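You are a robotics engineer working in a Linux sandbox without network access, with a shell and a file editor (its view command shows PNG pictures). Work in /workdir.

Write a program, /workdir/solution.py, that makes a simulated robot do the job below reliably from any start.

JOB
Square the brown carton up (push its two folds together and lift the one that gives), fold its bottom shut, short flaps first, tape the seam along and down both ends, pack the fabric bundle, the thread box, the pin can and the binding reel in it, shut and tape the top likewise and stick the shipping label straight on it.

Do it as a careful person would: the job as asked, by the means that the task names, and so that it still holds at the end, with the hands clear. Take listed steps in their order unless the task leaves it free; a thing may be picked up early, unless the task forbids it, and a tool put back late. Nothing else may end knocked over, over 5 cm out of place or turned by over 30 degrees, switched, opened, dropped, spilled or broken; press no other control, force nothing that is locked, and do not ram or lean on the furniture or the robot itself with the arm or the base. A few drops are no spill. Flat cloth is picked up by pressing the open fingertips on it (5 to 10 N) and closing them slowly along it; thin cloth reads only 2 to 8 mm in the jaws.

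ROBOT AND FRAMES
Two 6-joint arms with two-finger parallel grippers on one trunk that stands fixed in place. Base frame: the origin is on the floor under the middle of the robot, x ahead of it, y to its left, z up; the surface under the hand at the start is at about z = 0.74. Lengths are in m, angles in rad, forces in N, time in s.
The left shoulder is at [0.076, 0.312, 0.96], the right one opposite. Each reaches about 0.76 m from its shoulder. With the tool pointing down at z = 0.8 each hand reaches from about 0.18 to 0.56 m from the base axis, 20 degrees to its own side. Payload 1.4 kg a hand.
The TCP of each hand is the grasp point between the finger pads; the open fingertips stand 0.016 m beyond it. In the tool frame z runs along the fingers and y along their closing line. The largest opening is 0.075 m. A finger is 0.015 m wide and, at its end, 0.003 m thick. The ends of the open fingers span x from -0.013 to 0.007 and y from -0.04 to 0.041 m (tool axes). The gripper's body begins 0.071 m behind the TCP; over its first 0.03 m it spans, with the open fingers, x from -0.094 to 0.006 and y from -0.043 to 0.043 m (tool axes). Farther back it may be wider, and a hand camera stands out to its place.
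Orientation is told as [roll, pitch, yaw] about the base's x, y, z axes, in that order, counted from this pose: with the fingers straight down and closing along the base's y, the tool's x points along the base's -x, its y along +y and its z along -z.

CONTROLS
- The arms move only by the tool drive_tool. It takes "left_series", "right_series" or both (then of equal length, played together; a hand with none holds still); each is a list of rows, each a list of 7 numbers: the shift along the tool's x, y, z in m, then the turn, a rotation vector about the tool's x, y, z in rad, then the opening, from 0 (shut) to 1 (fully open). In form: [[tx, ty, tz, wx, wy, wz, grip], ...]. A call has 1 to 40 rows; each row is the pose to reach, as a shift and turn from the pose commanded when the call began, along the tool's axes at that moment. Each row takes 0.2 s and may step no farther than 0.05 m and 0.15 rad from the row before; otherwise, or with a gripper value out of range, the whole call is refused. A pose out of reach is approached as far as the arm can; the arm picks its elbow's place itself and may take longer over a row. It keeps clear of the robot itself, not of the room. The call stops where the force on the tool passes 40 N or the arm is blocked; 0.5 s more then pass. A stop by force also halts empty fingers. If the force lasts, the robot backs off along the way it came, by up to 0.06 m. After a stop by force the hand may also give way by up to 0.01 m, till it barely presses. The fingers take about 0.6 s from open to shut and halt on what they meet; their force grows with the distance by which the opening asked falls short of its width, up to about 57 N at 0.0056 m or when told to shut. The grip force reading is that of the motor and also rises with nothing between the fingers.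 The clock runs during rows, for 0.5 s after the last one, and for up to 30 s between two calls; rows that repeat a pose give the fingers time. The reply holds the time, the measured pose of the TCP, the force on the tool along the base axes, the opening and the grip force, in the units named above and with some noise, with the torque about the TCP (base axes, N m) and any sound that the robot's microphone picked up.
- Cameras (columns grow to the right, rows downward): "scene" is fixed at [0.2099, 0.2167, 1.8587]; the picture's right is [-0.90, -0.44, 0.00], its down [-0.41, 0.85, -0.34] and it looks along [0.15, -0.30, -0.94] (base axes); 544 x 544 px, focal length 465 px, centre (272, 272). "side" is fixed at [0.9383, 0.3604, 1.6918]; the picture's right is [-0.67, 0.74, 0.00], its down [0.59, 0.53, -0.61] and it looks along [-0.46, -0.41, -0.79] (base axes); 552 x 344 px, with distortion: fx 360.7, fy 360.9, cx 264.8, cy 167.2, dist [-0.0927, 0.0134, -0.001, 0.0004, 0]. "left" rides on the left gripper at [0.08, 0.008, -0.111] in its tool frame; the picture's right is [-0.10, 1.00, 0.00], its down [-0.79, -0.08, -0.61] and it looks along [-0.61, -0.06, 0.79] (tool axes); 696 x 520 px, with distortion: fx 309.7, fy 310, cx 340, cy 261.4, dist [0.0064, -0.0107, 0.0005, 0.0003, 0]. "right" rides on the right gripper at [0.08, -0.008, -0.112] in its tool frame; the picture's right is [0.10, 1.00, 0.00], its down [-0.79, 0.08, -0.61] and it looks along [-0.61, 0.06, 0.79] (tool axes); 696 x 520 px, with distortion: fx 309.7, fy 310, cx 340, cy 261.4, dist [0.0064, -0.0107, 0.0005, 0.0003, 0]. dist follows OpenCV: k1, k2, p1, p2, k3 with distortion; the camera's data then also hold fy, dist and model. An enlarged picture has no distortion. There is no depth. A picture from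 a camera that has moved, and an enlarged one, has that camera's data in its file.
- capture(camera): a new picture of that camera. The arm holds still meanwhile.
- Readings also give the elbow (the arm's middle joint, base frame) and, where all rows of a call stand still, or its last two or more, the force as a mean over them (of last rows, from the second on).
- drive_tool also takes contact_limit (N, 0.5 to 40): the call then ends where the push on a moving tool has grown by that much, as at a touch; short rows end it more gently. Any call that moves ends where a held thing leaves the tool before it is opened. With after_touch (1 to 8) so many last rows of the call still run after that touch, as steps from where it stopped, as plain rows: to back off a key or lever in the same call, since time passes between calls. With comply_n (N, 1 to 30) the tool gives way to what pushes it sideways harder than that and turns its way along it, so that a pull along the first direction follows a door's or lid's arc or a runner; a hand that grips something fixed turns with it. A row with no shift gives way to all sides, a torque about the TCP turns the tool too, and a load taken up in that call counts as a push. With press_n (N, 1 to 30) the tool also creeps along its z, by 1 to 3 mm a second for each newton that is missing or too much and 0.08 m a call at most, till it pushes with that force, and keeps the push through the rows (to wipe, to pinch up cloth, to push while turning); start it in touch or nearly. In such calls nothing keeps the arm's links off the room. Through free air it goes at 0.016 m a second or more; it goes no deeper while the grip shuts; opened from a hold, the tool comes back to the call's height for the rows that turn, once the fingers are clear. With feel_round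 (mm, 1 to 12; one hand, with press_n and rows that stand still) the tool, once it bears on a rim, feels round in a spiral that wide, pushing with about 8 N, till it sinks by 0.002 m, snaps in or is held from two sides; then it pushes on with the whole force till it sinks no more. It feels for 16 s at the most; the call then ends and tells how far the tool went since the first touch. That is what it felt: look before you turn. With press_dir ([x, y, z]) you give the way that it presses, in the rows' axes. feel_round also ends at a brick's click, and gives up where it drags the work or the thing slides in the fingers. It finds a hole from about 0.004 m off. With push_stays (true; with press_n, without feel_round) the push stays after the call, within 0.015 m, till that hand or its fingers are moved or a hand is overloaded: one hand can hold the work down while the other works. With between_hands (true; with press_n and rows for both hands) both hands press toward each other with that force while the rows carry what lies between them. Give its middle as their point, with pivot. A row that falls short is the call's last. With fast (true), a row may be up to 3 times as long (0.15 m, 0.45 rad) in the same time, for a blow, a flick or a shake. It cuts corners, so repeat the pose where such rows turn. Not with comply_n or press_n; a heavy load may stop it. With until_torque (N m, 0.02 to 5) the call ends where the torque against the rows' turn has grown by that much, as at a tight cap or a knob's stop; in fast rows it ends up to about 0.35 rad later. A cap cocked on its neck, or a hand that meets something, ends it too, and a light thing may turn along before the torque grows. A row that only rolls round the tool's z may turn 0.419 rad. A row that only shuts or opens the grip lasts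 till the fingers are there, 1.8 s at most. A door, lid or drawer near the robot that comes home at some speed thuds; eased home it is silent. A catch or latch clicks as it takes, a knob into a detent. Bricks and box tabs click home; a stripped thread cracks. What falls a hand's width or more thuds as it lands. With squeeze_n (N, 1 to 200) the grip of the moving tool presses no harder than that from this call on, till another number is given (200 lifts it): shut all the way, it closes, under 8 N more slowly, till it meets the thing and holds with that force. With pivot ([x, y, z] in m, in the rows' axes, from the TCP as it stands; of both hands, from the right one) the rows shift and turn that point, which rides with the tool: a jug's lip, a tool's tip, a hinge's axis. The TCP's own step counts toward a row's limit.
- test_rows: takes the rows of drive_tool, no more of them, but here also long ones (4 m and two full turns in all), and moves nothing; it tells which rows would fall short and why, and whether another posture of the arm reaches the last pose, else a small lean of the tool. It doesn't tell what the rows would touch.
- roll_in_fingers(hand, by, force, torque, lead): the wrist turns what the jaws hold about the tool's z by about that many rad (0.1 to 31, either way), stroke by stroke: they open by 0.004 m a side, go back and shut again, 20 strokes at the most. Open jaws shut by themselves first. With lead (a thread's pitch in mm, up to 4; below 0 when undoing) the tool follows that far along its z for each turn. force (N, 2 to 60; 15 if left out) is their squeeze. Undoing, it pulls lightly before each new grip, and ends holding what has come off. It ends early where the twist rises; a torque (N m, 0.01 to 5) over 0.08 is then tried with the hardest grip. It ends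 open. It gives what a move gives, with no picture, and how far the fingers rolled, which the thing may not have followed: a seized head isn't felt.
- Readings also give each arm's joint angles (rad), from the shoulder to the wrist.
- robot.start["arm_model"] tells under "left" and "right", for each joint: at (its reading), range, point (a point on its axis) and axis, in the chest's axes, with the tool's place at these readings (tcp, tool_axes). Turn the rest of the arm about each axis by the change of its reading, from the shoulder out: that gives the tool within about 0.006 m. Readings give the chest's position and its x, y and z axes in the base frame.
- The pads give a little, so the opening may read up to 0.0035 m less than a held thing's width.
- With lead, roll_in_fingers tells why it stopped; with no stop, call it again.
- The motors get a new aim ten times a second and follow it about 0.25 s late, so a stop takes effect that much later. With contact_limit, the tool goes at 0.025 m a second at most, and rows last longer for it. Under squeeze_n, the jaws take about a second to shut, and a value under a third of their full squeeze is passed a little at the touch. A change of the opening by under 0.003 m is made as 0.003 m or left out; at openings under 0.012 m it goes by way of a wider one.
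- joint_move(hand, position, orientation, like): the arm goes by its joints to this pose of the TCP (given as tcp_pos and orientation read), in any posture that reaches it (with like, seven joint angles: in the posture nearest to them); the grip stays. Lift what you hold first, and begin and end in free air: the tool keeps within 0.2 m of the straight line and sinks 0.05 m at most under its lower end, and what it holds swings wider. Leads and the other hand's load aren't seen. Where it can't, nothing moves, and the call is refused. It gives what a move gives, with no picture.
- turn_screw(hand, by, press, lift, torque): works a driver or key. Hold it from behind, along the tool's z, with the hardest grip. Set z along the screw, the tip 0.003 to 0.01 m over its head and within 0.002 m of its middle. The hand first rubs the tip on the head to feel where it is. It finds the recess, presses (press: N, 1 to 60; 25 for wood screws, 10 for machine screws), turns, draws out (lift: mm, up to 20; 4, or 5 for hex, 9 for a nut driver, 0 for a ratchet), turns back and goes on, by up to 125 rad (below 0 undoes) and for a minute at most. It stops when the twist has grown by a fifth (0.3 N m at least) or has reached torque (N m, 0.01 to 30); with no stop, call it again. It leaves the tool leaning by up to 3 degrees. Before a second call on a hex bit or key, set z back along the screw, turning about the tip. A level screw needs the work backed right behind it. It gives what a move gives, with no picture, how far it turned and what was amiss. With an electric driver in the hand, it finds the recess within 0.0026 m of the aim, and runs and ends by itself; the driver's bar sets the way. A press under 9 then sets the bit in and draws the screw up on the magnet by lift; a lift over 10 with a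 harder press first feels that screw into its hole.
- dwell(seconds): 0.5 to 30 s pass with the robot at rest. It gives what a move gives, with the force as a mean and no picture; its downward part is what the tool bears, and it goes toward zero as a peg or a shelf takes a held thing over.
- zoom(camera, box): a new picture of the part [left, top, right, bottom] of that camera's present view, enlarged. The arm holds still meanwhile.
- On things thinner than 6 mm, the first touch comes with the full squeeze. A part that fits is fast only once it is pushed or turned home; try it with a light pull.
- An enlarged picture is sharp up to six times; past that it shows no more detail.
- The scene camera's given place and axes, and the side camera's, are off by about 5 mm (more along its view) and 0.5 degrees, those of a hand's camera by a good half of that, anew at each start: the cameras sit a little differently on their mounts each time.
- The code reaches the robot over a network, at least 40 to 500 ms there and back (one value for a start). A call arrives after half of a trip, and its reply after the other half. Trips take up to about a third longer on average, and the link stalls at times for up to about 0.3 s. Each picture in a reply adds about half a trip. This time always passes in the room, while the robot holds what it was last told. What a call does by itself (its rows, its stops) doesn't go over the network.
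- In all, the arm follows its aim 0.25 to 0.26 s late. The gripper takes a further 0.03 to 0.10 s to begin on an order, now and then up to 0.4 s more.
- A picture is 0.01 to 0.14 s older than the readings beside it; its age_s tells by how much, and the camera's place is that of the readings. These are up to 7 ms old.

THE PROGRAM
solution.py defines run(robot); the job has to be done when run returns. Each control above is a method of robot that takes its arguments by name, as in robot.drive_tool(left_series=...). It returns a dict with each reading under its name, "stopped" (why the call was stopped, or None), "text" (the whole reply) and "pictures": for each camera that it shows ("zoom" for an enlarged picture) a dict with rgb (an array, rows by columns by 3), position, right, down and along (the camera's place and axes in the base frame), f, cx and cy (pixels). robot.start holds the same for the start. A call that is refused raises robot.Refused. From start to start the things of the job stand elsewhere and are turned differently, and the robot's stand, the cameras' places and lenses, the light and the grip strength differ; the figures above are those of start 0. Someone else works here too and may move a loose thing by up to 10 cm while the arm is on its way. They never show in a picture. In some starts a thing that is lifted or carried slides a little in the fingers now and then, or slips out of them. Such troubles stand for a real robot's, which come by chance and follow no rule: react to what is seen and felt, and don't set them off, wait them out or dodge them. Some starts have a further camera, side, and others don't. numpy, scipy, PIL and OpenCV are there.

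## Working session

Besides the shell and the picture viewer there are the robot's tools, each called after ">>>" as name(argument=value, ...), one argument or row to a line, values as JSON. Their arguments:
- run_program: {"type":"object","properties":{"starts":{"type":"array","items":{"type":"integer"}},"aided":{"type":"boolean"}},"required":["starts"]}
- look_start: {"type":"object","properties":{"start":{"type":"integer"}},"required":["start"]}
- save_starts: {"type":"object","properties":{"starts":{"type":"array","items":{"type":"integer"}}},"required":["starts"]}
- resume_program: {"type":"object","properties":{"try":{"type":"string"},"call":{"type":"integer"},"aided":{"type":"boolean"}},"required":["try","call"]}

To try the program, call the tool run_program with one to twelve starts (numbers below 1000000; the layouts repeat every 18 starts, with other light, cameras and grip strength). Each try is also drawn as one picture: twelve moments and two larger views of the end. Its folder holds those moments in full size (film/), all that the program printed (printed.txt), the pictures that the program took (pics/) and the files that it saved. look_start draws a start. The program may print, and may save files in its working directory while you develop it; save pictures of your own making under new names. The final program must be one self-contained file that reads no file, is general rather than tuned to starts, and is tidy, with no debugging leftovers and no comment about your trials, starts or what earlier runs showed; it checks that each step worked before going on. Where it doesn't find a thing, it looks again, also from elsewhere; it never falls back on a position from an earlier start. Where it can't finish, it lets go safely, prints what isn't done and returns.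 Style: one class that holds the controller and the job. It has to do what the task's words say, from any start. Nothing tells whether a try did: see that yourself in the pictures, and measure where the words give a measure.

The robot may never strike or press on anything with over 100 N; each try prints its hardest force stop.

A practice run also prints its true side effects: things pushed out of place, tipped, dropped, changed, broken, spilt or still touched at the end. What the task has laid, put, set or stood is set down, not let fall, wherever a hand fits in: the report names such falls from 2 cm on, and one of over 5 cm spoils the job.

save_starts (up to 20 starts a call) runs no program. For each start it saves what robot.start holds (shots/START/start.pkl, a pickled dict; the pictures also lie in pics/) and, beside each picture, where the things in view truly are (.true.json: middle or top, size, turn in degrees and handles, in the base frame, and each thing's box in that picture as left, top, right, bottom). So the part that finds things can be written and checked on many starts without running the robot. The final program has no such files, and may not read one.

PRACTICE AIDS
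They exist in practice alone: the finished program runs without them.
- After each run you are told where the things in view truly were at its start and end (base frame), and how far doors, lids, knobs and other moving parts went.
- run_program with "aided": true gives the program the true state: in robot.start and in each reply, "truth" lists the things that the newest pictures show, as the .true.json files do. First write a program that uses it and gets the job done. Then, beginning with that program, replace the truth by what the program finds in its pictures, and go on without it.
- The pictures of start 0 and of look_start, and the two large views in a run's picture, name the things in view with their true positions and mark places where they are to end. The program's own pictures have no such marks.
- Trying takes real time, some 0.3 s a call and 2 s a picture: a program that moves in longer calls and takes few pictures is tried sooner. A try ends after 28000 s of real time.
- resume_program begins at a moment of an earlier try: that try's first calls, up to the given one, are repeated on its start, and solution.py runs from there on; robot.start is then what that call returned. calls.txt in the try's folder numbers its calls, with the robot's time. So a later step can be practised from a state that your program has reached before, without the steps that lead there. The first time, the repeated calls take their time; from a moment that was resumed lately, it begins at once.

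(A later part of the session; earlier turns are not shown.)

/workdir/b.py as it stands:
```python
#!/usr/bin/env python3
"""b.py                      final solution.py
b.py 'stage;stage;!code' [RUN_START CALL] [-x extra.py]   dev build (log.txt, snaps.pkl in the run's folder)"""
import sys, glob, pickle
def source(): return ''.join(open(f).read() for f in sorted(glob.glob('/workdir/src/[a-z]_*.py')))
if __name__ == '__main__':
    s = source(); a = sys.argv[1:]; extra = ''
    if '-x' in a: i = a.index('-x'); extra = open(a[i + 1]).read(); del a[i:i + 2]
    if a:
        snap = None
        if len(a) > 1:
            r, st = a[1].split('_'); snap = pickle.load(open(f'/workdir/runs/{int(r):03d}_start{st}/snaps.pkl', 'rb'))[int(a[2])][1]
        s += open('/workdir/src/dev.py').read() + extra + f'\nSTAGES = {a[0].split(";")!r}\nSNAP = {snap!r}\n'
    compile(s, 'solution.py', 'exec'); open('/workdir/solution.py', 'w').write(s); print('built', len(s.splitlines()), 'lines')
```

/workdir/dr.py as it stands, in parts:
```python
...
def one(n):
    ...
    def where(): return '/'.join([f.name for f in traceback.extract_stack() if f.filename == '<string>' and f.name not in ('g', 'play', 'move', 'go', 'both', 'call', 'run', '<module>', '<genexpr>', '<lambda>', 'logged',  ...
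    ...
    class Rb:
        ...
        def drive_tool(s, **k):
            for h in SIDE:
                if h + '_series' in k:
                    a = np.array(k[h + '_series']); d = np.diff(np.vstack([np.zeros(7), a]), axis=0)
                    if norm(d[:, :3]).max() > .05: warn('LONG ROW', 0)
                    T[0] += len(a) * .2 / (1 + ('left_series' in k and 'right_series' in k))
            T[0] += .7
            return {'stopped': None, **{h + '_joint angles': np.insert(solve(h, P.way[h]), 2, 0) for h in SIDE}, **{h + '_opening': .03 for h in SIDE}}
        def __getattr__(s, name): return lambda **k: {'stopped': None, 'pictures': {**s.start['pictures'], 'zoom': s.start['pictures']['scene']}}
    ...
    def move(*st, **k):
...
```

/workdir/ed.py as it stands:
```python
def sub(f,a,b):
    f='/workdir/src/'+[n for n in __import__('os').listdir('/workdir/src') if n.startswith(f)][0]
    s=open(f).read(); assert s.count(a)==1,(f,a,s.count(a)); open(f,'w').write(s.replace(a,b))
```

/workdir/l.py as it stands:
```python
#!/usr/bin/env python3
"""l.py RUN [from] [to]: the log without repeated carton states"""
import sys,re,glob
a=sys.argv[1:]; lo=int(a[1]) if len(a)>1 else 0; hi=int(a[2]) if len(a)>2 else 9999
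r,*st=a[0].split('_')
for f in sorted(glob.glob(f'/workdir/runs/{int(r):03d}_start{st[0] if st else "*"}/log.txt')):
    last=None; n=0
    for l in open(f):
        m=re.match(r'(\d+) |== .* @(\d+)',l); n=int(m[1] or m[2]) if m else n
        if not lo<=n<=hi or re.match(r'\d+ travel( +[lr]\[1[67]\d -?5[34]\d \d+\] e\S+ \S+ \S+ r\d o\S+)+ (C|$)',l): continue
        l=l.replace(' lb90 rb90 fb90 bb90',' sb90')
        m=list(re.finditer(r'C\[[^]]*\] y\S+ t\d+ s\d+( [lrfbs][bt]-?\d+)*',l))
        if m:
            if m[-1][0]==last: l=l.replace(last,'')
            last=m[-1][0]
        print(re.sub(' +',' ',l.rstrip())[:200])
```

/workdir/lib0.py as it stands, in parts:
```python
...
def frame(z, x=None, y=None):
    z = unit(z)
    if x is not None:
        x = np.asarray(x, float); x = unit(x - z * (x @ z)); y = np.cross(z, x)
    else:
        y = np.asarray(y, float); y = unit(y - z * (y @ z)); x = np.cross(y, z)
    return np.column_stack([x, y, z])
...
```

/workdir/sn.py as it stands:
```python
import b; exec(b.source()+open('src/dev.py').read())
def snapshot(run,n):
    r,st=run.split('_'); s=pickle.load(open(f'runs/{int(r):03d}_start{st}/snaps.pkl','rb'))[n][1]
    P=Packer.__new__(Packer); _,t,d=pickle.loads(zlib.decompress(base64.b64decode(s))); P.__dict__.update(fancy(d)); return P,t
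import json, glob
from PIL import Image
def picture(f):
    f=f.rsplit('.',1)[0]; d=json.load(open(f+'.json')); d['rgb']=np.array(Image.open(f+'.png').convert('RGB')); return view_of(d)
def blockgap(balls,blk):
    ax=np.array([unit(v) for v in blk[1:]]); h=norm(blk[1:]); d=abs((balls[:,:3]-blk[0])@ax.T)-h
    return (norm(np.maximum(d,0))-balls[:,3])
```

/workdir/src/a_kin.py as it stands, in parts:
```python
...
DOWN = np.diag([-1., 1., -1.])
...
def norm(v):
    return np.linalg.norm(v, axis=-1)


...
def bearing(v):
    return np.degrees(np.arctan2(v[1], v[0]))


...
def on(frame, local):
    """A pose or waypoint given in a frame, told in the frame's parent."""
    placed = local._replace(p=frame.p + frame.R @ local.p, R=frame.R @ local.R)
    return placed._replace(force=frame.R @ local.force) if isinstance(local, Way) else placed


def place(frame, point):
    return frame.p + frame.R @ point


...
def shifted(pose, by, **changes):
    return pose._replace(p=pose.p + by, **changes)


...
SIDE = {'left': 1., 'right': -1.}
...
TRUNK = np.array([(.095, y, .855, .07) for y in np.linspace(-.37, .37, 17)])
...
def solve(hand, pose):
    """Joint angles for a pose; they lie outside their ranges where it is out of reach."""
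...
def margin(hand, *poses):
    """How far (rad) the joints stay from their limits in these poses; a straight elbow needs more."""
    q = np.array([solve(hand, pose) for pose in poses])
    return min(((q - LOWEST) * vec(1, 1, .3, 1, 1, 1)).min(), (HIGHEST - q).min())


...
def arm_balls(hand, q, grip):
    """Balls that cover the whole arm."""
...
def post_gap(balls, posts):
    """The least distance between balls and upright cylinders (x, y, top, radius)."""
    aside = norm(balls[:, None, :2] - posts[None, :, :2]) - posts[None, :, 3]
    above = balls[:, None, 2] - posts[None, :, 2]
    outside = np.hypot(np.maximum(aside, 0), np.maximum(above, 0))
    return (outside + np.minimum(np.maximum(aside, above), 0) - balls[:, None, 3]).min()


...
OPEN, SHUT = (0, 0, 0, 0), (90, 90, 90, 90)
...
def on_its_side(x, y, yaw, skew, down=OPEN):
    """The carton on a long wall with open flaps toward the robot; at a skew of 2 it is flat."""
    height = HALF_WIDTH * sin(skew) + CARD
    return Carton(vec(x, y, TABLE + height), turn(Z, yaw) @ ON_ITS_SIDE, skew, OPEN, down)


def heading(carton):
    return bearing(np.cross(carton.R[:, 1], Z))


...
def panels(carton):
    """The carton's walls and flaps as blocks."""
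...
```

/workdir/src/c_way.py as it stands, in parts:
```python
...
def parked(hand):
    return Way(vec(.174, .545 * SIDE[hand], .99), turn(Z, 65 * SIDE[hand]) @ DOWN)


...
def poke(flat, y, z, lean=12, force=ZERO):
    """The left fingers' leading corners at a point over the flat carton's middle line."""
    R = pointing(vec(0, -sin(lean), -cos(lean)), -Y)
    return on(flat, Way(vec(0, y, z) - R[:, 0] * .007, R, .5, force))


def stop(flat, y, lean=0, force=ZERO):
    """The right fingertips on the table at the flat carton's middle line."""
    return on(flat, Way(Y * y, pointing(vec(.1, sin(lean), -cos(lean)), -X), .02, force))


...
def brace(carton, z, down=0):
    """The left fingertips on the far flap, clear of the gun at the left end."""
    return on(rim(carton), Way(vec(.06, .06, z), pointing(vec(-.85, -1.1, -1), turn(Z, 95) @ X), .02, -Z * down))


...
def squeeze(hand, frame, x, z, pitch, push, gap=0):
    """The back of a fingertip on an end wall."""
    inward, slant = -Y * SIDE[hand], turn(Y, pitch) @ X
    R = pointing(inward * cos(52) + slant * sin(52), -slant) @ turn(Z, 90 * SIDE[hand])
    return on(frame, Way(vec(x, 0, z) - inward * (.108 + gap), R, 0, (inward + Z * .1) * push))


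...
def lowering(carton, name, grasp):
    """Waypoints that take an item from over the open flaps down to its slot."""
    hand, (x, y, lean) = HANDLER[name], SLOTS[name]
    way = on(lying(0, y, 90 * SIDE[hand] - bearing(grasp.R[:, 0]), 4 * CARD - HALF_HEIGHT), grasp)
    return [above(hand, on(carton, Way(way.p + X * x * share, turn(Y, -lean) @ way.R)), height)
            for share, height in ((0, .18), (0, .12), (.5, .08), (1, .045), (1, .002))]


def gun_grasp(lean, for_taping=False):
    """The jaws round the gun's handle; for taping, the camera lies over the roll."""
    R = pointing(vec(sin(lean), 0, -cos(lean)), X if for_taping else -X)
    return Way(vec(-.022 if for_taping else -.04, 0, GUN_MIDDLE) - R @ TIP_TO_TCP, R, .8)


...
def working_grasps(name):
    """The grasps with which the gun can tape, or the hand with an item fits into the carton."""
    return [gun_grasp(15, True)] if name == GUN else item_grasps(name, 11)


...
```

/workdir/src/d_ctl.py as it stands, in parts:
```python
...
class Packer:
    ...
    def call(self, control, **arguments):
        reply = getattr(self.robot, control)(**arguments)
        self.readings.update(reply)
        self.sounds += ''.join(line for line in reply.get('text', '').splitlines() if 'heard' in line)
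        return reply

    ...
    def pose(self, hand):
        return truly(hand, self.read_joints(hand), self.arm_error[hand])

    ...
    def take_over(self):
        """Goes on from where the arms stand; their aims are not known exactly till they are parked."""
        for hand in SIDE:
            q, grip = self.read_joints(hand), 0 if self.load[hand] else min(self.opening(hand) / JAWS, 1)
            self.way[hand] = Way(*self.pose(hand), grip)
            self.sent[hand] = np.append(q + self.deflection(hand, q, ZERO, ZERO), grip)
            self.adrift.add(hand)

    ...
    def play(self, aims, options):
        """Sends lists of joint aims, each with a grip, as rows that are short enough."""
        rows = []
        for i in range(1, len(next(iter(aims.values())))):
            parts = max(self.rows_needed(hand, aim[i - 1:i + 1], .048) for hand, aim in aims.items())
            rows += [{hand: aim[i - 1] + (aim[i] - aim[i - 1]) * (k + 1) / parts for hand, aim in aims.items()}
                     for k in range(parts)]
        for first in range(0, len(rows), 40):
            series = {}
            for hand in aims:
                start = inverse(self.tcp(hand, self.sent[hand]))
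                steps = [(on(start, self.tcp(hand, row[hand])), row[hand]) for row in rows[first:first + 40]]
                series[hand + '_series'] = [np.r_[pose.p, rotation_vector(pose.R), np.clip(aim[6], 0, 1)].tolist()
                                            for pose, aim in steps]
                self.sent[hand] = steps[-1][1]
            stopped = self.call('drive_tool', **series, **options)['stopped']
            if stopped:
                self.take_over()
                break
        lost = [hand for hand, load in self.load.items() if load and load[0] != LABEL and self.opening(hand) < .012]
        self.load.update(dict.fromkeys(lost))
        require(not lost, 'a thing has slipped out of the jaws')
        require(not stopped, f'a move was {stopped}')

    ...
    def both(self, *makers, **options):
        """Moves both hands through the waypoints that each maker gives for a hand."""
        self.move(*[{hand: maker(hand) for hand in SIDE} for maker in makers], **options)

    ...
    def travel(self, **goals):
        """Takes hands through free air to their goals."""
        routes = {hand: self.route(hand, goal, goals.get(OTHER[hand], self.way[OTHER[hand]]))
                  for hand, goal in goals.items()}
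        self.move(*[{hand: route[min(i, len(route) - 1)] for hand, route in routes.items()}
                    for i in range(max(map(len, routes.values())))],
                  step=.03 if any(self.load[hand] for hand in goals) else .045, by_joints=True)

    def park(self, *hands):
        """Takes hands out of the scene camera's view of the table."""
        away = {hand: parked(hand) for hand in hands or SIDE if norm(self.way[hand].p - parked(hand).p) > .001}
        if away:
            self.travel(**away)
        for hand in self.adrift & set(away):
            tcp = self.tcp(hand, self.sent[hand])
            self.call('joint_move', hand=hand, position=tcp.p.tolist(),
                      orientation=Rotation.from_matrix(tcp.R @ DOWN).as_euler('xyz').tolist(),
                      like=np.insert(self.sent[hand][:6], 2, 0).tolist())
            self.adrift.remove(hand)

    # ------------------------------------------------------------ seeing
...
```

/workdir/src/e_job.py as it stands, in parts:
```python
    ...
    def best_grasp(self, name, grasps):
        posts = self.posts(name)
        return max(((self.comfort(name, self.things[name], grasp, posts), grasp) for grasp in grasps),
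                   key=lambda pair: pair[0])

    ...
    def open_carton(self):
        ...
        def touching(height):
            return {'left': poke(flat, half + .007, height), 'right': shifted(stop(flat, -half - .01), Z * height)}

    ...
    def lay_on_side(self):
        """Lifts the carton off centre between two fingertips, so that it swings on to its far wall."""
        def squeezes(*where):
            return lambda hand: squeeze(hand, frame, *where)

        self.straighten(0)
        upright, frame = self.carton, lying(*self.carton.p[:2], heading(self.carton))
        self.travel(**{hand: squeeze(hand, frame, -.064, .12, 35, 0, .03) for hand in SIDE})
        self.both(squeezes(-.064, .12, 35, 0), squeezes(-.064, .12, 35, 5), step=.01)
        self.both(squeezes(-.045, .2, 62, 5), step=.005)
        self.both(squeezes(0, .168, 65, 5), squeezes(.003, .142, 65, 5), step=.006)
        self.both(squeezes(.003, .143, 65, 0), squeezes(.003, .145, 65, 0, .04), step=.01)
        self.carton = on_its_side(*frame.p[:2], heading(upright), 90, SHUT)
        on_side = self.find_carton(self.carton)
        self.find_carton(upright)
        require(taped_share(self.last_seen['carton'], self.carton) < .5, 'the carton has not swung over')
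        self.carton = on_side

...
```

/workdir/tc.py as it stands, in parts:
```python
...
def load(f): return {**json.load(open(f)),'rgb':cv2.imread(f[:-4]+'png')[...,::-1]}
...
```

View /workdir/v/m.png

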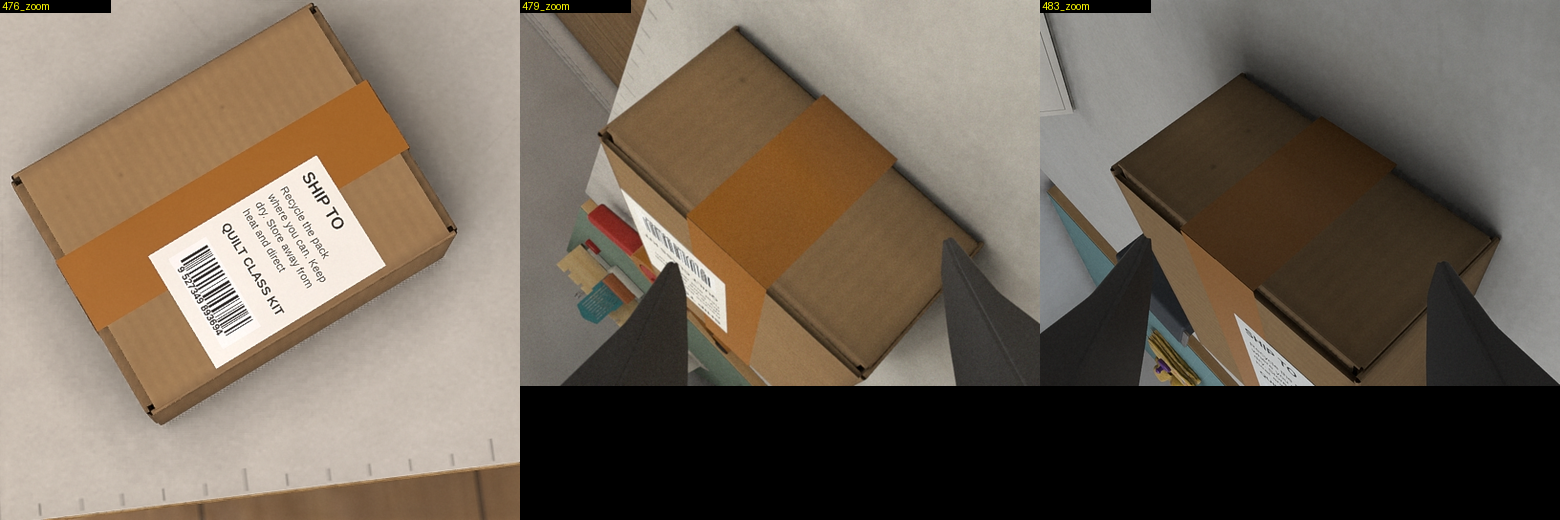

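```bash
cd /workdir && awk '$1>=272 && $1<=312' runs/078_start15/log.txt | grep " r\[" | sed 's/C\[[^]]*\] y[-0-9]* t[0-9]* s[0-9]*\( [lrfb][bt]-\?[0-9]*\)*//; s/  */ /g' | cut -c1-200; grep -l "out of reach\|leant" runs/078*/log.txt;  ./l.py 78_9 122 140 | grep "push\|open" | cut -c1-150; ./l.py 78_15 120 140 | grep "push\|open" | cut -c1-150; ./l.py 78_2 | grep "push " | cut -c1-150; ./l.py 78_7 | grep "push " | cut -c1-150
```

```text
277 travel r[295 -306 792] e[-3 1 -8] r3 o74.7 
279 let_go r[293 -304 784] e[-2 1 -8] r3 o74.7 
280 let_go r[295 -289 842] e[-1 3 -8] r3 o74.7 
281 travel r[181 -536 991] e[7 9 1] r3 o74.7 
284 travel r[249 -337 796] e[-2 1 -4] r3 o74.7 
286 pick r[237 -341 745] e[-5 -1 -5] r3 o74.7 
287 grip r[238 -342 746] e[-5 -2 -4] r3 o50.3 
288 pick r[242 -340 796] e[-1 0 -4] r3 o50.3 
289 travel r[446 -133 923] e[0 10 -19] r3 o50.3 
290 pack r[484 -145 763] e[-2 -2 0] r4 o50.3 
291 grip r[484 -147 762] e[-2 -4 -1] r5 o60.3 
292 pack r[446 -134 922] e[0 9 -20] r3 o60.3 
293 travel r[181 -535 997] e[7 10 7] r3 o60.3 
296 travel r[244 -454 813] e[3 1 5] r3 o75.0 
298 pick r[230 -455 759] e[-3 0 1] r3 o75.0 
299 grip r[229 -454 757] e[-5 0 -1] r3 o54.1 
300 pick r[233 -454 810] e[0 0 2] r3 o54.1 
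301 travel r[447 -120 935] e[0 9 -18] r3 o54.1 
302 pack r[428 -120 768] e[4 10 -7] r1 o54.1 
303 grip r[428 -119 767] e[4 10 -8] r1 o63.1 the right forearm leant on something, up to 4 N 
304 pack r[447 -119 931] e[1 11 -22] r3 o63.1 the right forearm leant on something, up to 4 N 
305 travel r[182 -537 996] e[8 8 6] r3 o63.1 
307 travel l[422 50 879] e[0 -2 -1] r0 o1.6 r[422 -206 863] e[-3 7 -17] r3 o0.9 
308 fold_short_flaps l[425 -5 871] e[1 0 -3] r0 o1.3 r[421 -157 853] e[-3 -2 -21] r5 o0.4 
309 fold_short_flaps l[425 -21 800] e[2 7 -1] r1 o1.3 r[419 -128 796] e[-6 4 -5] r2 o0.4 
310 fold_short_flaps l[423 6 883] e[-1 0 -1] r0 o1.6 r[423 -159 866] e[-2 7 -18] r3 o0.9 
311 travel l[174 545 989] e[0 0 -1] r0 o1.6 r[180 -535 997] e[6 10 7] r3 o0.9 
runs/078_start15/log.txt
== open_carton @123
126 open_carton l[476 81 742] e[-2 -3 18] r1 o37.0 r[481 -297 738] e[-1 2 13] r0 o3.1 C[484 -108 747] y1 t0 s2
127 push l[481 76 744] e[3 11 6] r1 o37.2 r[481 -296 740] e[0 1 0] r1 o2.0 C[486 -109 746] y0 t0 s2
128 push l[481 73 746] e[3 8 8] r1 o37.2 r[480 -293 740] e[-1 4 0] r1 o1.7
129 push l[472 72 758] e[-6 9 -10] r2 o37.2 r[480 -293 739] e[-1 5 -1] r1 o1.4 C[482 -109 752] y1 t2 s2
130 push l[472 69 785] e[-6 9 -13] r2 o37.2 r[481 -291 740] e[0 6 0] r1 o1.1 C[482 -110 766] y1 t6 s2
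131 push l[474 64 815] e[-5 11 -13] r3 o37.2 r[480 -289 739] e[-1 8 -1] r1 o1.1 C[483 -112 781] y1 t11 s2
132 push l[477 30 869] e[-2 -14 11] r3 o37.5 r[481 -290 740] e[0 7 0] r1 o0.8 C[484 -129 809] y1 t38 s40
133 open_carton l[479 -168 939] e[-1 -4 -2] r1 o37.5 r[480 -297 743] e[-1 5 3] r1 o2.2 C[482 -233 842] y-3 t104 s104
134 open_carton l[480 53 843] e[1 9 0] r2 o37.5 r[481 -297 740] e[0 5 0] r1 o2.0 C[486 -121 793] y-1 t29 s29
135 open_carton l[480 68 880] e[2 -1 -3] r1 o37.2 r[482 -324 777] e[1 3 -3] r1 o2.2 C[487 -94 784] y-1 t0 s31
== open_carton @120
129 open_carton l[435 94 737] e[-1 -1 14] r0 o37.8 r[443 -285 742] e[-1 2 17] r1 o0.0
130 push l[438 81 742] e[2 5 9] r1 o37.9 r[442 -285 742] e[-1 1 2] r1 o0.0 C[446 -104 748] y1 t0 s3
131 push l[439 79 740] e[2 3 7] r1 o37.9 r[442 -282 742] e[-1 3 2] r1 o0.0 C[446 -104 747] y1 t0 s2
132 push l[437 79 759] e[0 4 -4] r1 o37.9 r[443 -281 742] e[-1 4 2] r1 o0.0 C[446 -104 756] y1 t5 s7
133 push l[438 73 790] e[2 1 -3] r0 o37.9 r[442 -279 742] e[-1 6 2] r2 o0.0 C[446 -106 771] y1 t14 s16
134 push l[438 59 829] e[2 -6 5] r2 o37.9 r[442 -278 742] e[-2 8 2] r2 o0.0 C[446 -112 791] y1 t26 s28
135 open_carton l[445 -161 937] e[5 -9 -3] r2 o38.1 r[442 -286 745] e[-2 4 5] r1 o0.0 C[447 -229 844] y0 t103 s104
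136 open_carton l[438 57 844] e[1 1 1] r0 o37.9 r[442 -286 742] e[-1 5 2] r1 o0.0 C[446 -118 797] y0 t31 s31
137 open_carton l[437 81 881] e[0 0 -1] r0 o37.9 r[445 -313 779] e[1 3 -1] r1 o0.0 C[446 -86 786] y0 t0 s33
108 push l[487 166 740] e[3 7 7] r1 o38.0 r[476 -202 740] e[-2 1 0] r0 o0.0 C[480 -22 746] y-1 t0 s2
109 push l[487 163 741] e[3 5 8] r1 o38.0 r[476 -199 740] e[-3 4 0] r1 o0.0
110 push l[484 163 759] e[0 6 -4] r1 o38.0 r[476 -199 740] e[-3 4 0] r1 o0.0 C[478 -22 755] y-1 t3 s2
111 push l[485 159 789] e[1 6 -4] r1 o38.0 r[476 -197 740] e[-3 6 0] r1 o0.0 C[479 -23 770] y-1 t8 s2
112 push l[484 152 818] e[0 5 -6] r1 o38.0 r[476 -195 741] e[-2 8 1] r1 o0.0 C[479 -25 785] y-1 t12 s2
113 push l[485 119 865] e[1 -18 12] r4 o38.0 r[476 -196 741] e[-2 8 1] r1 o0.0 C[479 -42 810] y-1 t38 s41
116 push l[482 197 743] e[-1 5 6] r1 o37.8 r[481 -168 739] e[-1 2 -1] r0 o0.0 C[495 15 746] y0 t0 s2
117 push l[483 194 743] e[0 1 6] r1 o38.0 r[482 -164 740] e[-1 5 0] r1 o0.0
118 push l[480 193 764] e[-3 2 -3] r1 o38.0 r[482 -164 740] e[-1 5 0] r1 o0.0 C[494 16 756] y0 t3 s2
119 push l[479 188 793] e[-4 1 -4] r1 o38.0 r[482 -161 740] e[-1 8 0] r1 o0.0 C[494 14 770] y0 t8 s2
120 push l[479 173 828] e[-4 -8 1] r2 o38.0 r[482 -160 740] e[0 9 0] r1 o0.0 C[494 7 789] y0 t25 s27
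```

```bash
cd /workdir && grep -h "out of reach\|leant" runs/078_start15/log.txt | sed 's/C\[[^]]*\] y[-0-9]* t[0-9]* s[0-9]*\( [lrfb][bt]-\?[0-9]*\)*//; s/  */ /g' | cut -c1-220 | head; awk '$1>=113 && $1<=276' runs/078_start15/log.txt | grep -o "^[0-9]* [a-z_]* \|r\[[^]]*\] e\[[^]]*\] r[0-9]*" | tr '\n' ' ' | sed 's/\([0-9]* [a-z_]* \) r\[[^]]*\] /\n\1/g' | grep -o "^[0-9]* [a-z_]* e\[[^]]*\] r[0-9]*" | tail -42 | tr '\n' ';'
```

```text
225 grip r[319 -465 755] e[-8 -5 4] r3 o59.8 right hand out of reach, approached as far as the arm can: row 1 (row 1: the arm can't take that pose from thi 
303 grip r[428 -119 767] e[4 10 -8] r1 o63.1 the right forearm leant on something, up to 4 N 
304 pack r[447 -119 931] e[1 11 -22] r3 o63.1 the right forearm leant on something, up to 4 N 
FAILED RuntimeError('a pose is out of reach of the left hand')
FAILED RuntimeError('a pose is out of reach of the left hand')
FAILED RuntimeError('a pose is out of reach of the left hand')
193 travel e[0 1 -1] r0;196 travel e[-2 1 -2] r0;198 pick e[-1 1 0] r0;199 grip e[-1 1 -2] r1;200 pick e[-2 1 -2] r1;203 travel e[-7 0 -2] r1;205 roll e[-1 -2 -4] r1;206 roll e[-4 -5 -10] r2;207 roll e[-26 17 0] r5;208 roll e[-3 -1 -3] r1;212 roll e[22 -17 0] r10;213 roll e[1 -3 1] r1;214 roll e[-2 -2 -7] r1;215 roll e[1 -12 -4] r2;216 roll e[0 -12 -3] r2;217 roll e[10 -3 11] r3;218 roll e[-3 -3 -6] r1;219 cut_tape e[-1 1 -2] r1;222 travel e[-1 1 -1] r0;223 put e[-5 -6 7] r2;224 put e[-7 -5 3] r3;225 grip e[-8 -5 4] r3;226 put e[0 0 -1] r3;227 travel e[6 10 7] r3;230 travel e[-86 -224 25] r66;231 travel e[-1 8 -17] r3;232 drag e[10 5 -4] r3;233 drag e[0 7 -15] r3;234 travel e[7 10 5] r3;236 travel e[-1 4 -12] r3;237 lay_on_side e[-3 6 -13] r3;238 lay_on_side e[-2 8 -17] r4;239 lay_on_side e[0 9 -9] r3;240 lay_on_side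 e[0 7 -14] r3;241 travel e[7 11 7] r3;244 travel e[-4 7 -19] r4;245 stand_up e[1 7 -14] r2;246 grip e[12 17 22] r8;247 stand_up e[12 13 20] r4;248 grip e[5 8 -8] r0;249 stand_up e[-1 9 -26] r3;250 travel e[7 10 6] r3;
```

```bash
cd /workdir && export OMP_NUM_THREADS=1 && grep -h "^22[2-6] " runs/078_start15/log.txt | cut -c1-70; python3 - <<'E'
from sn import *
P,t=snapshot('78_15',228)
g=gun_grasp(15,True); w=on(P.gun_spot,g); q=solve('right',w); print(P.gun_spot.p,bearing(P.gun_spot.R[:,0]),q,margin('right',w),post_gap(arm_balls('right',q,.8),TRUNK))
print(P.arm_error['right'])
s=pickle.load(open('shots/15/start.pkl','rb')); print(s['arm_model']['right']['range'])
P,t=snapshot('78_15',294)
for n in ('pin can','binding reel'):
    c,g=P.best_grasp('binding reel',working_grasps(n)); w=lowering(P.carton,n,g)[-1]; q=solve('right',w); B=arm_balls('right',q,.85)
    G=np.array([blockgap(B,k) for k in panels(P.carton)]); print(n,[(int(i),int(j),round(G[i,j]*1000)) for i,j in zip(*np.where(G<.004))])
E
```

```text
222 travel  r[326 -459 800] e[-1 1 -1] r0 o21.7 C[462 -105 862] y51 t9
223 put  r[322 -467 758] e[-5 -6 7] r2 o21.7 C[462 -105 862] y51 t90 s
224 put  r[320 -465 754] e[-7 -5 3] r3 o21.9 C[462 -105 862] y51 t90 s
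225 grip  r[319 -465 755] e[-8 -5 4] r3 o59.8 C[462 -105 862] y51 t90 
226 put  r[327 -460 800] e[0 0 -1] r3 o59.8 C[462 -105 862] y51 t90 s8
[ 0.32 -0.48  0.74] -109.99999999999999 [-0.26   0.52   2.186  0.459  1.832 -1.479] 0.5538800764011785 0.12265039351500322
[-0.01  -0.005  0.027 -0.027 -0.011 -0.004 -0.005  0.002  0.005 -0.002  0.001 -0.001]
[[-2.58309, 3.01942], [-1.53589, 2.05949], [0.0, 0.0], [0.03491, 3.05433], [-1.53589, 1.53589], [0.03491, 3.10669], [-2.05949, 2.05949]]
pin can [(6, 8, 1), (6, 9, 0), (6, 10, -3), (6, 11, 1), (6, 12, 1), (6, 13, -3), (6, 14, 0), (7, 12, -2), (7, 13, -3), (7, 14, 0), (7, 15, 4), (10, 35, -1)]
binding reel [(0, 2, 3), (0, 4, -1), (0, 5, -2), (0, 6, 0), (0, 7, 4), (1, 4, -4), (1, 5, -2), (1, 6, 0), (1, 7, 3)]
```

```bash
cd /workdir && export OMP_NUM_THREADS=1 && python3 - <<'E'
from ed import sub
sub('e','''        """Lifts the carton off centre between two fingertips, so that it swings on to its far wall."""''','''        """Lifts the carton between two fingertips and rolls it on to its far wall."""''')
sub('e','''        self.travel(**{hand: squeeze(hand, frame, -.064, .12, 35, 0, .03) for hand in SIDE})
        self.both(squeezes(-.064, .12, 35, 0), squeezes(-.064, .12, 35, 5), step=.01)
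        self.both(squeezes(-.045, .2, 62, 5), step=.005)
        self.both(squeezes(0, .168, 65, 5), squeezes(.003, .142, 65, 5), step=.006)
        self.both(squeezes(.003, .143, 65, 0), squeezes(.003, .145, 65, 0, .04), step=.01)
        self.carton = on_its_side(*frame.p[:2], heading(upright), 90, SHUT)
''','''        self.travel(**squeezes(-.035, .125, 35, 0, .03))
        self.move(squeezes(-.035, .125, 35, 0), squeezes(-.035, .125, 35, 7), step=.01)
        self.move(*[squeezes(*where, 7) for where in ((-.03, .15, 42), (-.01, .185, 68), (.01, .18, 97))], step=.005)
        self.move(squeezes(.01, .16, 97, 7), squeezes(.02, .118, 100, 7), step=.006)
        self.move(squeezes(.02, .119, 100, 0), squeezes(.02, .122, 97, 0, .04), step=.01)
        self.carton = on_its_side(*place(frame, X * .02)[:2], heading(upright), 90, SHUT)
''')
sub('e','''            return lambda hand: squeeze(hand, frame, *where)
''','''            return {hand: squeeze(hand, frame, *where) for hand in SIDE}
''')
sub('e',"poke(flat, half + .007, height), 'right': shifted(stop(flat, -half - .01), Z * height)}","poke(flat, half + .009, height), 'right': shifted(stop(flat, -half - .015), Z * height)}")
sub('d','''            stopped = self.call('drive_tool', **series, **options)['stopped']
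            if stopped:
''','''            reply = self.call('drive_tool', **series, **options)
            self.adrift |= {hand for hand in aims if f'{hand} hand out of reach' in reply['text']}
            if stopped := reply['stopped']:
''')
sub('d','''                  step=.03 if any(self.load[hand] for hand in goals) else .045, by_joints=True)
''','''                  step=.03 if any(self.load[hand] for hand in goals) else .045, by_joints=True)
        for hand, goal in goals.items():
            if hand in self.adrift or norm(self.pose(hand).p - goal.p) > .012:
                self.anchor(hand)

    def anchor(self, hand):
        """Tells an arm its aim outright, since rows only add to the aim that it has."""
        tcp = self.tcp(hand, self.sent[hand])
        with contextlib.suppress(self.robot.Refused):
            self.call('joint_move', hand=hand, position=tcp.p.tolist(),
                      orientation=Rotation.from_matrix(tcp.R @ DOWN).as_euler('xyz').tolist(),
                      like=np.insert(self.sent[hand][:6], 2, 0).tolist())
            self.adrift.discard(hand)
''')
sub('d','''        for hand in self.adrift & set(away):
            tcp = self.tcp(hand, self.sent[hand])
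            self.call('joint_move', hand=hand, position=tcp.p.tolist(),
                      orientation=Rotation.from_matrix(tcp.R @ DOWN).as_euler('xyz').tolist(),
                      like=np.insert(self.sent[hand][:6], 2, 0).tolist())
            self.adrift.remove(hand)
''','')
sub('d','till they are parked."""','till they are anchored."""')
s=open('dr.py').read().replace("return {'stopped': None, **{h","return {'stopped': None, 'text': '', **{h"); open('dr.py','w').write(s)
E
./l.py 78_15 274 285 | grep "SEEN\|like"; ./l.py 78_9 256 430 | grep -v " travel \| SEEN C" | cut -c1-150 | sed 's/ sb90//; s/ t90 s[0-9]*//' | grep -v "roll \|pick \|put " | head -90
```

```text
275 SEEN C[443 -77 785] y-1.4 s90.0 up(0, 0, 0, 0) fit 0.73 true C[450 -80 785] y-3 t90 s88 sb90 0s
276 SEEN pin can [298 -306] y90 true [300 -307 753] y-102.0 t0
278 like 0.00 [-24 -24 0]
282 SEEN C[446 -79 785] y-0.1 s90.0 up(0, 0, 0, 0) fit 0.73 true C[451 -80 785] y-1 t90 s88 sb90 0s
283 SEEN pin can [250 -336] y90 true [253 -338 753] y-101.0 t0
285 like 0.63 [-8 -2 0]
== pack('fabric bundle') @256
257 SEEN fabric bundle [353 348] y80 true [356 354 756] y-99.0 t0
259 like 0.90 [-8 2 0]
261 grip l[344 349 755] e[-1 0 -2] r0 o52.9
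264 pack l[503 15 779] e[1 -1 6] r0 o52.9
265 grip l[503 16 779] e[1 0 6] r0 o60.8
266 pack l[461 13 946] e[0 1 -5] r1 o60.8
== pack('thread box') @268
269 SEEN thread box [438 328] y73 true [440 332 755] y73.0 t0
270 SEEN thread box [438 328] y73 true [440 332 755] y73.0 t0
272 drag l[450 364 770] e[0 -2 -2] r1 o0.0
273 drag l[450 368 800] e[1 1 -2] r0 o0.0
275 SEEN thread box [450 363] y79 true [453 368 755] y79.0 t0
277 like 0.81 [-6 4 0]
279 grip l[443 365 753] e[-1 0 -1] r0 o45.1
282 pack l[439 11 771] e[1 -1 0] r1 o45.1
283 grip l[440 9 770] e[2 -3 0] r1 o54.0 C[467 -27 785] y4 ft-3
284 pack l[462 15 944] e[0 0 -5] r1 o54.0 C[463 -26 785] y4 ft-3
== pack('pin can') @286
287 SEEN pin can [485 -593] y108 true [490 -596 753] y121.0 t0
289 like 0.78 [-4 -8 0]
291 grip r[480 -598 746] e[-2 3 -4] r0 o50.7
294 pack r[505 -88 763] e[-2 -2 -1] r0 o50.7
295 grip r[505 -90 763] e[-2 -4 -1] r0 o59.6
296 pack r[465 -89 940] e[-2 1 -2] r0 o59.6
== pack('binding reel') @298
299 SEEN binding reel [329 -343] y0 true [333 -344 757] y-143.0 t0
301 like 0.85 [-8 -4 0]
303 grip r[316 -349 757] e[-3 -2 -1] r0 o54.3
306 pack r[443 -80 773] e[0 1 -1] r0 o54.3
307 grip r[442 -80 773] e[-1 1 -2] r0 o63.3
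308 pack r[467 -78 949] e[1 1 -3] r1 o63.3 C[462 -26 785] y4 ft-3
== fold_short_flaps @310
312 fold_short_flaps l[433 46 871] e[0 2 -3] r0 o2.0 r[446 -108 869] e[-2 -3 -5] r1 o2.0 C[462 -26 785] y4 lt35 rt34 ft-3
313 fold_short_flaps l[437 29 802] e[1 8 1] r1 o2.0 r[445 -91 803] e[0 -10 2] r1 o2.2 C[462 -26 785] y4 lt124 rt123 ft-3
314 fold_short_flaps l[431 54 883] e[0 -1 -1] r0 o2.2 r[450 -118 881] e[1 -2 -3] r0 o2.2 C[462 -26 785] y4 lt65 rt64 ft-3
== fold_far_flap @316
318 fold_far_flap r[432 -30 817] e[0 1 1] r0 o75.0 C[462 -26 785] y4 lt94 rt104 ft-3
320 pinch_long_flap l[534 51 875] e[-1 1 1] r1 o45.1
321 grip l[532 50 875] e[-3 0 1] r1 o2.8 C[468 -26 785] y4 lt95 rt104 ft8
322 fold_far_flap l[504 53 861] e[9 7 5] r5 o2.8 C[479 -26 789] y10 lt107 rt110 ft49 bt-4
323 grip r[418 -39 806] e[-14 -8 -10] r4 o7.6 C[485 -21 786] y11 lt89 rt85 ft51 bt-7
324 fold_far_flap r[433 -54 925] e[0 -3 -3] r0 o7.6 C[481 -24 785] y9 lt89 rt86 ft53
326 carry_by_flap l[506 16 859] e[1 1 3] r1 o2.5 C[460 -48 785] y-6 lt89 rt86 ft53
327 crease_long_flap l[499 19 839] e[2 3 4] r3 o2.5 C[460 -47 788] y-7 lt90 rt89 ft80
328 crease_long_flap l[511 15 864] e[0 1 2] r1 o2.5 C[460 -50 785] y-7 lt89 rt84 ft45
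329 grip l[510 16 863] e[0 2 1] r0 o22.4 C[460 -50 785] y-7 lt88 rt83 ft39
330 release_long_flap l[491 64 887] e[0 0 -1] r0 o22.4
== fold_near_flap @332
334 pinch_long_flap l[385 27 884] e[1 0 0] r0 o43.4
335 grip l[384 27 883] e[0 0 -1] r0 o2.5 C[462 -50 785] y-7 lt88 rt83 ft39
336 carry_by_flap l[353 -10 885] e[-4 -3 1] r2 o2.5 C[453 -56 786] y16 lt88 rt83 ft39
337 crease_long_flap l[409 9 838] e[-2 -2 2] r2 o2.5 C[460 -54 786] y16 lt89 rt89 ft32 bt82
338 crease_long_flap l[393 5 869] e[-2 0 -1] r1 o2.5 C[461 -52 785] y17 lt86 rt87 ft32 bt46
339 carry_by_flap l[377 -35 871] e[2 2 2] r1 o2.5 C[466 -48 785] y51 lt86 rt87 ft32 bt45
340 grip l[375 -35 870] e[0 2 1] r0 o22.7 C[466 -48 785] y51 lt86 rt86 ft32 bt40
341 release_long_flap l[335 11 879] e[-2 2 -2] r0 o22.7
== press_long_flaps @343
345 press_long_flaps l[469 -8 837] e[9 12 4] r2 o1.4 r[427 -60 833] e[-4 -5 -1] r1 o1.1 C[466 -48 785] y51 lt90 rt90 ft90 bt90
346 press_long_flaps l[489 16 886] e[0 0 -1] r1 o2.0 r[403 -92 885] e[1 -1 -2] r0 o1.1 C[466 -48 785] y51 lt87 rt87 ft46 bt46
== tape @348
349 SEEN tape gun [442 -497] y43 true [445 -507 769] y40.0 t0
351 like 0.72 [-6 -4 0]
353 grip r[414 -550 753] e[1 -3 -1] r1 o21.8
356 hold_seam l[426 -22 831] e[-1 0 -2] r0 o74.5 C[466 -48 785] y51 lt90 rt87 ft90 bt90
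358 hub [-4.5 -0. 3.3]
368 end_tape l[428 -19 868] e[1 1 -1] r0 o75.0
369 end_tape l[454 37 859] e[1 1 1] r0 o1.4
370 end_tape l[453 40 832] e[0 4 -1] r1 o0.3
383 cut_tape r[347 47 875] e[0 3 -3] r0 o21.8
384 cut_tape l[451 42 859] e[-2 5 -10] r2 o1.4 C[458 -40 798] y52 lt90 rt87 ft90 bt90
390 grip r[414 -547 756] e[4 2 3] r1 o59.9
393 taped 1.00
== lay_label @393
397 drag l[470 37 832] e[-5 -4 -2] r2 o0.0 r[433 -145 830] e[-2 -4 -4] r1 o0.0 C[458 -54 785] y25 lt90 rt90 ft90 bt90
398 drag l[476 38 863] e[1 -2 -1] r1 o0.0 r[435 -142 863] e[1 -1 -1] r0 o0.0 C[456 -54 785] y25 lt90 rt90 ft90 bt90
401 SEEN shipping label [538 273] y0 true [543 277 815] y-90.0 t0
403 labelfit ('[534 277 815]', '[-4 5 0]', 0.3) true [543 277 815] y-90.0 z[814 816]
404 take_label l[487 279 815] e[2 2 0] r0 o30.0
405 grip l[490 278 826] e[5 1 11] r3 o0.3
406 take_label l[500 277 925] e[1 0 0] r0 o0.3
408 labelfit ('[426 -91 894]', '[6 -2 0]', 0.4) true [427 -83 882] y-154.0 z[852 912]
409 lay_label l[400 -26 844] e[0 0 1] r0 o0.3 C[458 -54 785] y25 lt90 rt90 ft90 bt90
411 lay_label r[423 -79 834] e[0 0 2] r0 o44.8
412 lay_label l[397 -24 843] e[-3 3 -4] r1 o11.2 C[458 -54 785] y25 lt90 rt90 ft90 bt90
413 lay_label l[383 12 845] e[0 1 -4] r1 o11.2
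414 lay_label l[383 12 886] e[-1 2 -3] r0 o11.2 r[424 -80 860] e[1 -1 -2] r0 o45.1 C[456 -54 785] y25 lt90 rt90 ft90 bt90
== press_label @415
417 press_label r[401 -30 834] e[-39 84 -38] r1 o44.8 C[456 -53 785] y24 lt90 rt90 ft90 bt90
418 press_label r[440 -114 845] e[1 0 -27] r1 o45.1
```

```bash
cd /workdir && ./l.py 78_9 359 388 | cut -c1-170 | sed 's/ sb90//; s/ s90 lt.* bt90//'; for s in 2 7 9 15; do ./l.py 78_$s | grep -B5 -A1 -m1 "cut_tape r" | sed 's/C\[.*[lrfbs]b[0-9]*//; s/r\[[^]]*\] e//; s/ o21..//' | tr '\n' ';'; echo; done
```

```text
359 roll r[550 -125 774] e[-2 -1 -5] r1 o21.8 C[466 -48 785] y51 t90 heard: rip ROLLER [-2 -116 -55]
360 roll r[550 -125 778] e[-3 -3 -8] r1 o21.8 ROLLER [-4 -116 -50]
361 roll r[550 -125 785] e[-3 -3 -9] r1 o21.8 heard: rip ROLLER [-5 -116 -44]
362 roll r[550 -125 793] e[-4 -3 -9] r1 o21.8 heard: snap, rip ROLLER [-5 -116 -36]
363 roll r[550 -125 802] e[-3 -3 -7] r1 o21.8 ROLLER [-4 -117 -27]
364 roll r[550 -125 809] e[-3 -3 -8] r1 o21.8 ROLLER [-4 -116 -20]
365 roll r[550 -125 817] e[-3 -3 -7] r1 o21.8 heard: rip ROLLER [-4 -117 -11]
366 roll r[536 -105 843] e[-17 16 0] r4 o21.8 ROLLER [2 -93 14]
367 roll r[473 -64 841] e[-4 -3 -3] r1 o21.8 heard: rip, rip, rip ROLLER [-5 -18 12]
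368 end_tape l[428 -19 868] e[1 1 -1] r0 o75.0
369 end_tape l[454 37 859] e[1 1 1] r0 o1.4
370 end_tape l[453 40 832] e[0 4 -1] r1 o0.3
371 roll r[416 -9 845] e[21 -16 1] r10 o21.8 heard: rip, rip, rip, rip
372 roll r[396 5 845] e[1 -2 1] r1 o21.8 heard: rip ROLLER [-1 85 16]
373 roll r[368 24 824] e[-1 -3 -7] r1 o21.8 heard: rip ROLLER [-3 118 -4]
374 roll r[371 17 812] e[0 -9 -5] r1 o21.8 heard: rip ROLLER [-7 111 -17]
375 roll r[371 16 803] e[0 -9 -5] r1 o21.8 ROLLER [-7 111 -25]
376 roll r[372 16 795] e[0 -9 -6] r2 o21.8 heard: rip ROLLER [-7 111 -34]
377 roll r[371 17 789] e[0 -8 -4] r1 o21.8 heard: snap, rip ROLLER [-6 112 -40]
378 roll r[371 17 781] e[0 -8 -4] r1 o21.8 ROLLER [-6 112 -48]
379 roll r[372 18 773] e[0 -8 -3] r1 o21.8 ROLLER [-6 112 -55]
380 roll r[371 17 765] e[0 -8 -4] r1 o21.8 heard: rip ROLLER [-6 112 -64]
381 roll r[378 25 778] e[9 -2 11] r3 o21.8 heard: snap ROLLER [4 112 -51]
382 roll r[346 44 770] e[-2 0 -3] r1 o21.8 ROLLER [-1 148 -58]
383 cut_tape r[347 47 875] e[0 3 -3] r0 o21.8
384 cut_tape l[451 42 859] e[-2 5 -10] r2 o1.4 C[458 -40 798] y52 t90
386 travel r[339 -478 900] e[-71 70 98] r8 o21.8 C[454 -36 785] y52 t90
387 travel r[413 -550 802] e[3 -1 -1] r0 o21.8
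388 put r[415 -548 760] e[5 0 7] r1 o21.8
194 roll [-2 0 -2] r0 heard: rip ROLLER [-2 120 1];195 roll [2 -9 -3] r2 heard: rip ROLLER [-6 110 -15];196 roll [2 -8 -1] r1 heard: rip ROLLER [-5 111 -61];197 roll [11 -3 13] r3 heard: snap ROLLER [4 110 -49];198 roll [-3 0 -3] r0 ROLLER [-2 149 -58];199 cut_tape [-1 4 -4] r1;200 cut_tape l[453 66 940] e[-1 3 -5] r1 o2.0 ;
207 roll [-1 0 -4] r1 heard: rip ROLLER [-1 120 -1];208 roll [0 -8 -5] r1 heard: rip ROLLER [-6 112 -17];209 roll [0 -6 -3] r1 heard: rip ROLLER [-5 113 -63];210 roll [8 -5 11] r3  heard: snap ROLLER [1 111 -51];211 roll [-3 -2 -5] r1 ROLLER [-4 148 -60];212 cut_tape [-1 -1 -7] r1;213 cut_tape l[446 70 947] e[-2 0 1] r1 o2.0 ;
213 roll [-1 0 -4] r1 heard: rip ROLLER [-1 120 -1];214 roll [0 -10 -5] r2 heard: rip ROLLER [-8 111 -17];215 roll [1 -8 -2] r1 heard: rip ROLLER [-6 112 -62];216 roll [10 -2 12] r3 heard: snap ROLLER [4 111 -50];217 roll [-2 -2 -7] r1 ROLLER [-3 147 -62];218 cut_tape [-3 1 -5] r1;219 cut_tape l[451 34 940] e[0 2 -6] r1 o1.7 ;
214 roll [-2 -2 -7] r1 heard: rip ROLLER [-3 120 -4];215 roll [1 -12 -4] r2 heard: rip ROLLER [-9 109 -16];216 roll [0 -12 -3] r2 heard: rip ROLLER [-9 109 -63];217 roll [10 -3 11] r3 heard: snap ROLLER [3 110 -51];218 roll [-3 -3 -6] r1 ROLLER [-4 147 -61];219 cut_tape [-1 1 -2] r1;220 cut_tape l[450 -15 944] e[0 2 -2] r1 o1.5 ;Traceback (most recent call last):
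  File "/workdir/./l.py", line 16, in <module>
    print(re.sub(' +',' ',l.rstrip())[:200])
    ~~~~~^^^^^^^^^^^^^^^^^^^^^^^^^^^^^^^^^^^
BrokenPipeError: [Errno 32] Broken pipe
Traceback (most recent call last):
  File "/workdir/./l.py", line 16, in <module>
    print(re.sub(' +',' ',l.rstrip())[:200])
    ~~~~~^^^^^^^^^^^^^^^^^^^^^^^^^^^^^^^^^^^
BrokenPipeError: [Errno 32] Broken pipe
```

```bash
cd /workdir && export OMP_NUM_THREADS=1 && python3 - <<'E'
from ed import sub
sub('e',"brace(self.carton, .004), brace(self.carton, .04), step=.01)","brace(self.carton, .004), brace(self.carton, .04)._replace(grip=.3), step=.006)")
E
Q=-q python3 dr.py '!job(self,"make_room")' 2 15 && python3 b.py '!job(self)'
```

```text
2: 1075s end_tape/roll arms 0.018
15: 1080s relocate/pick feeder left 0.011; pick/grip feeder left 0.011; open_carton/push margin left j6 0.035; end_tape/roll arms 0.016
built 1894 lines
```

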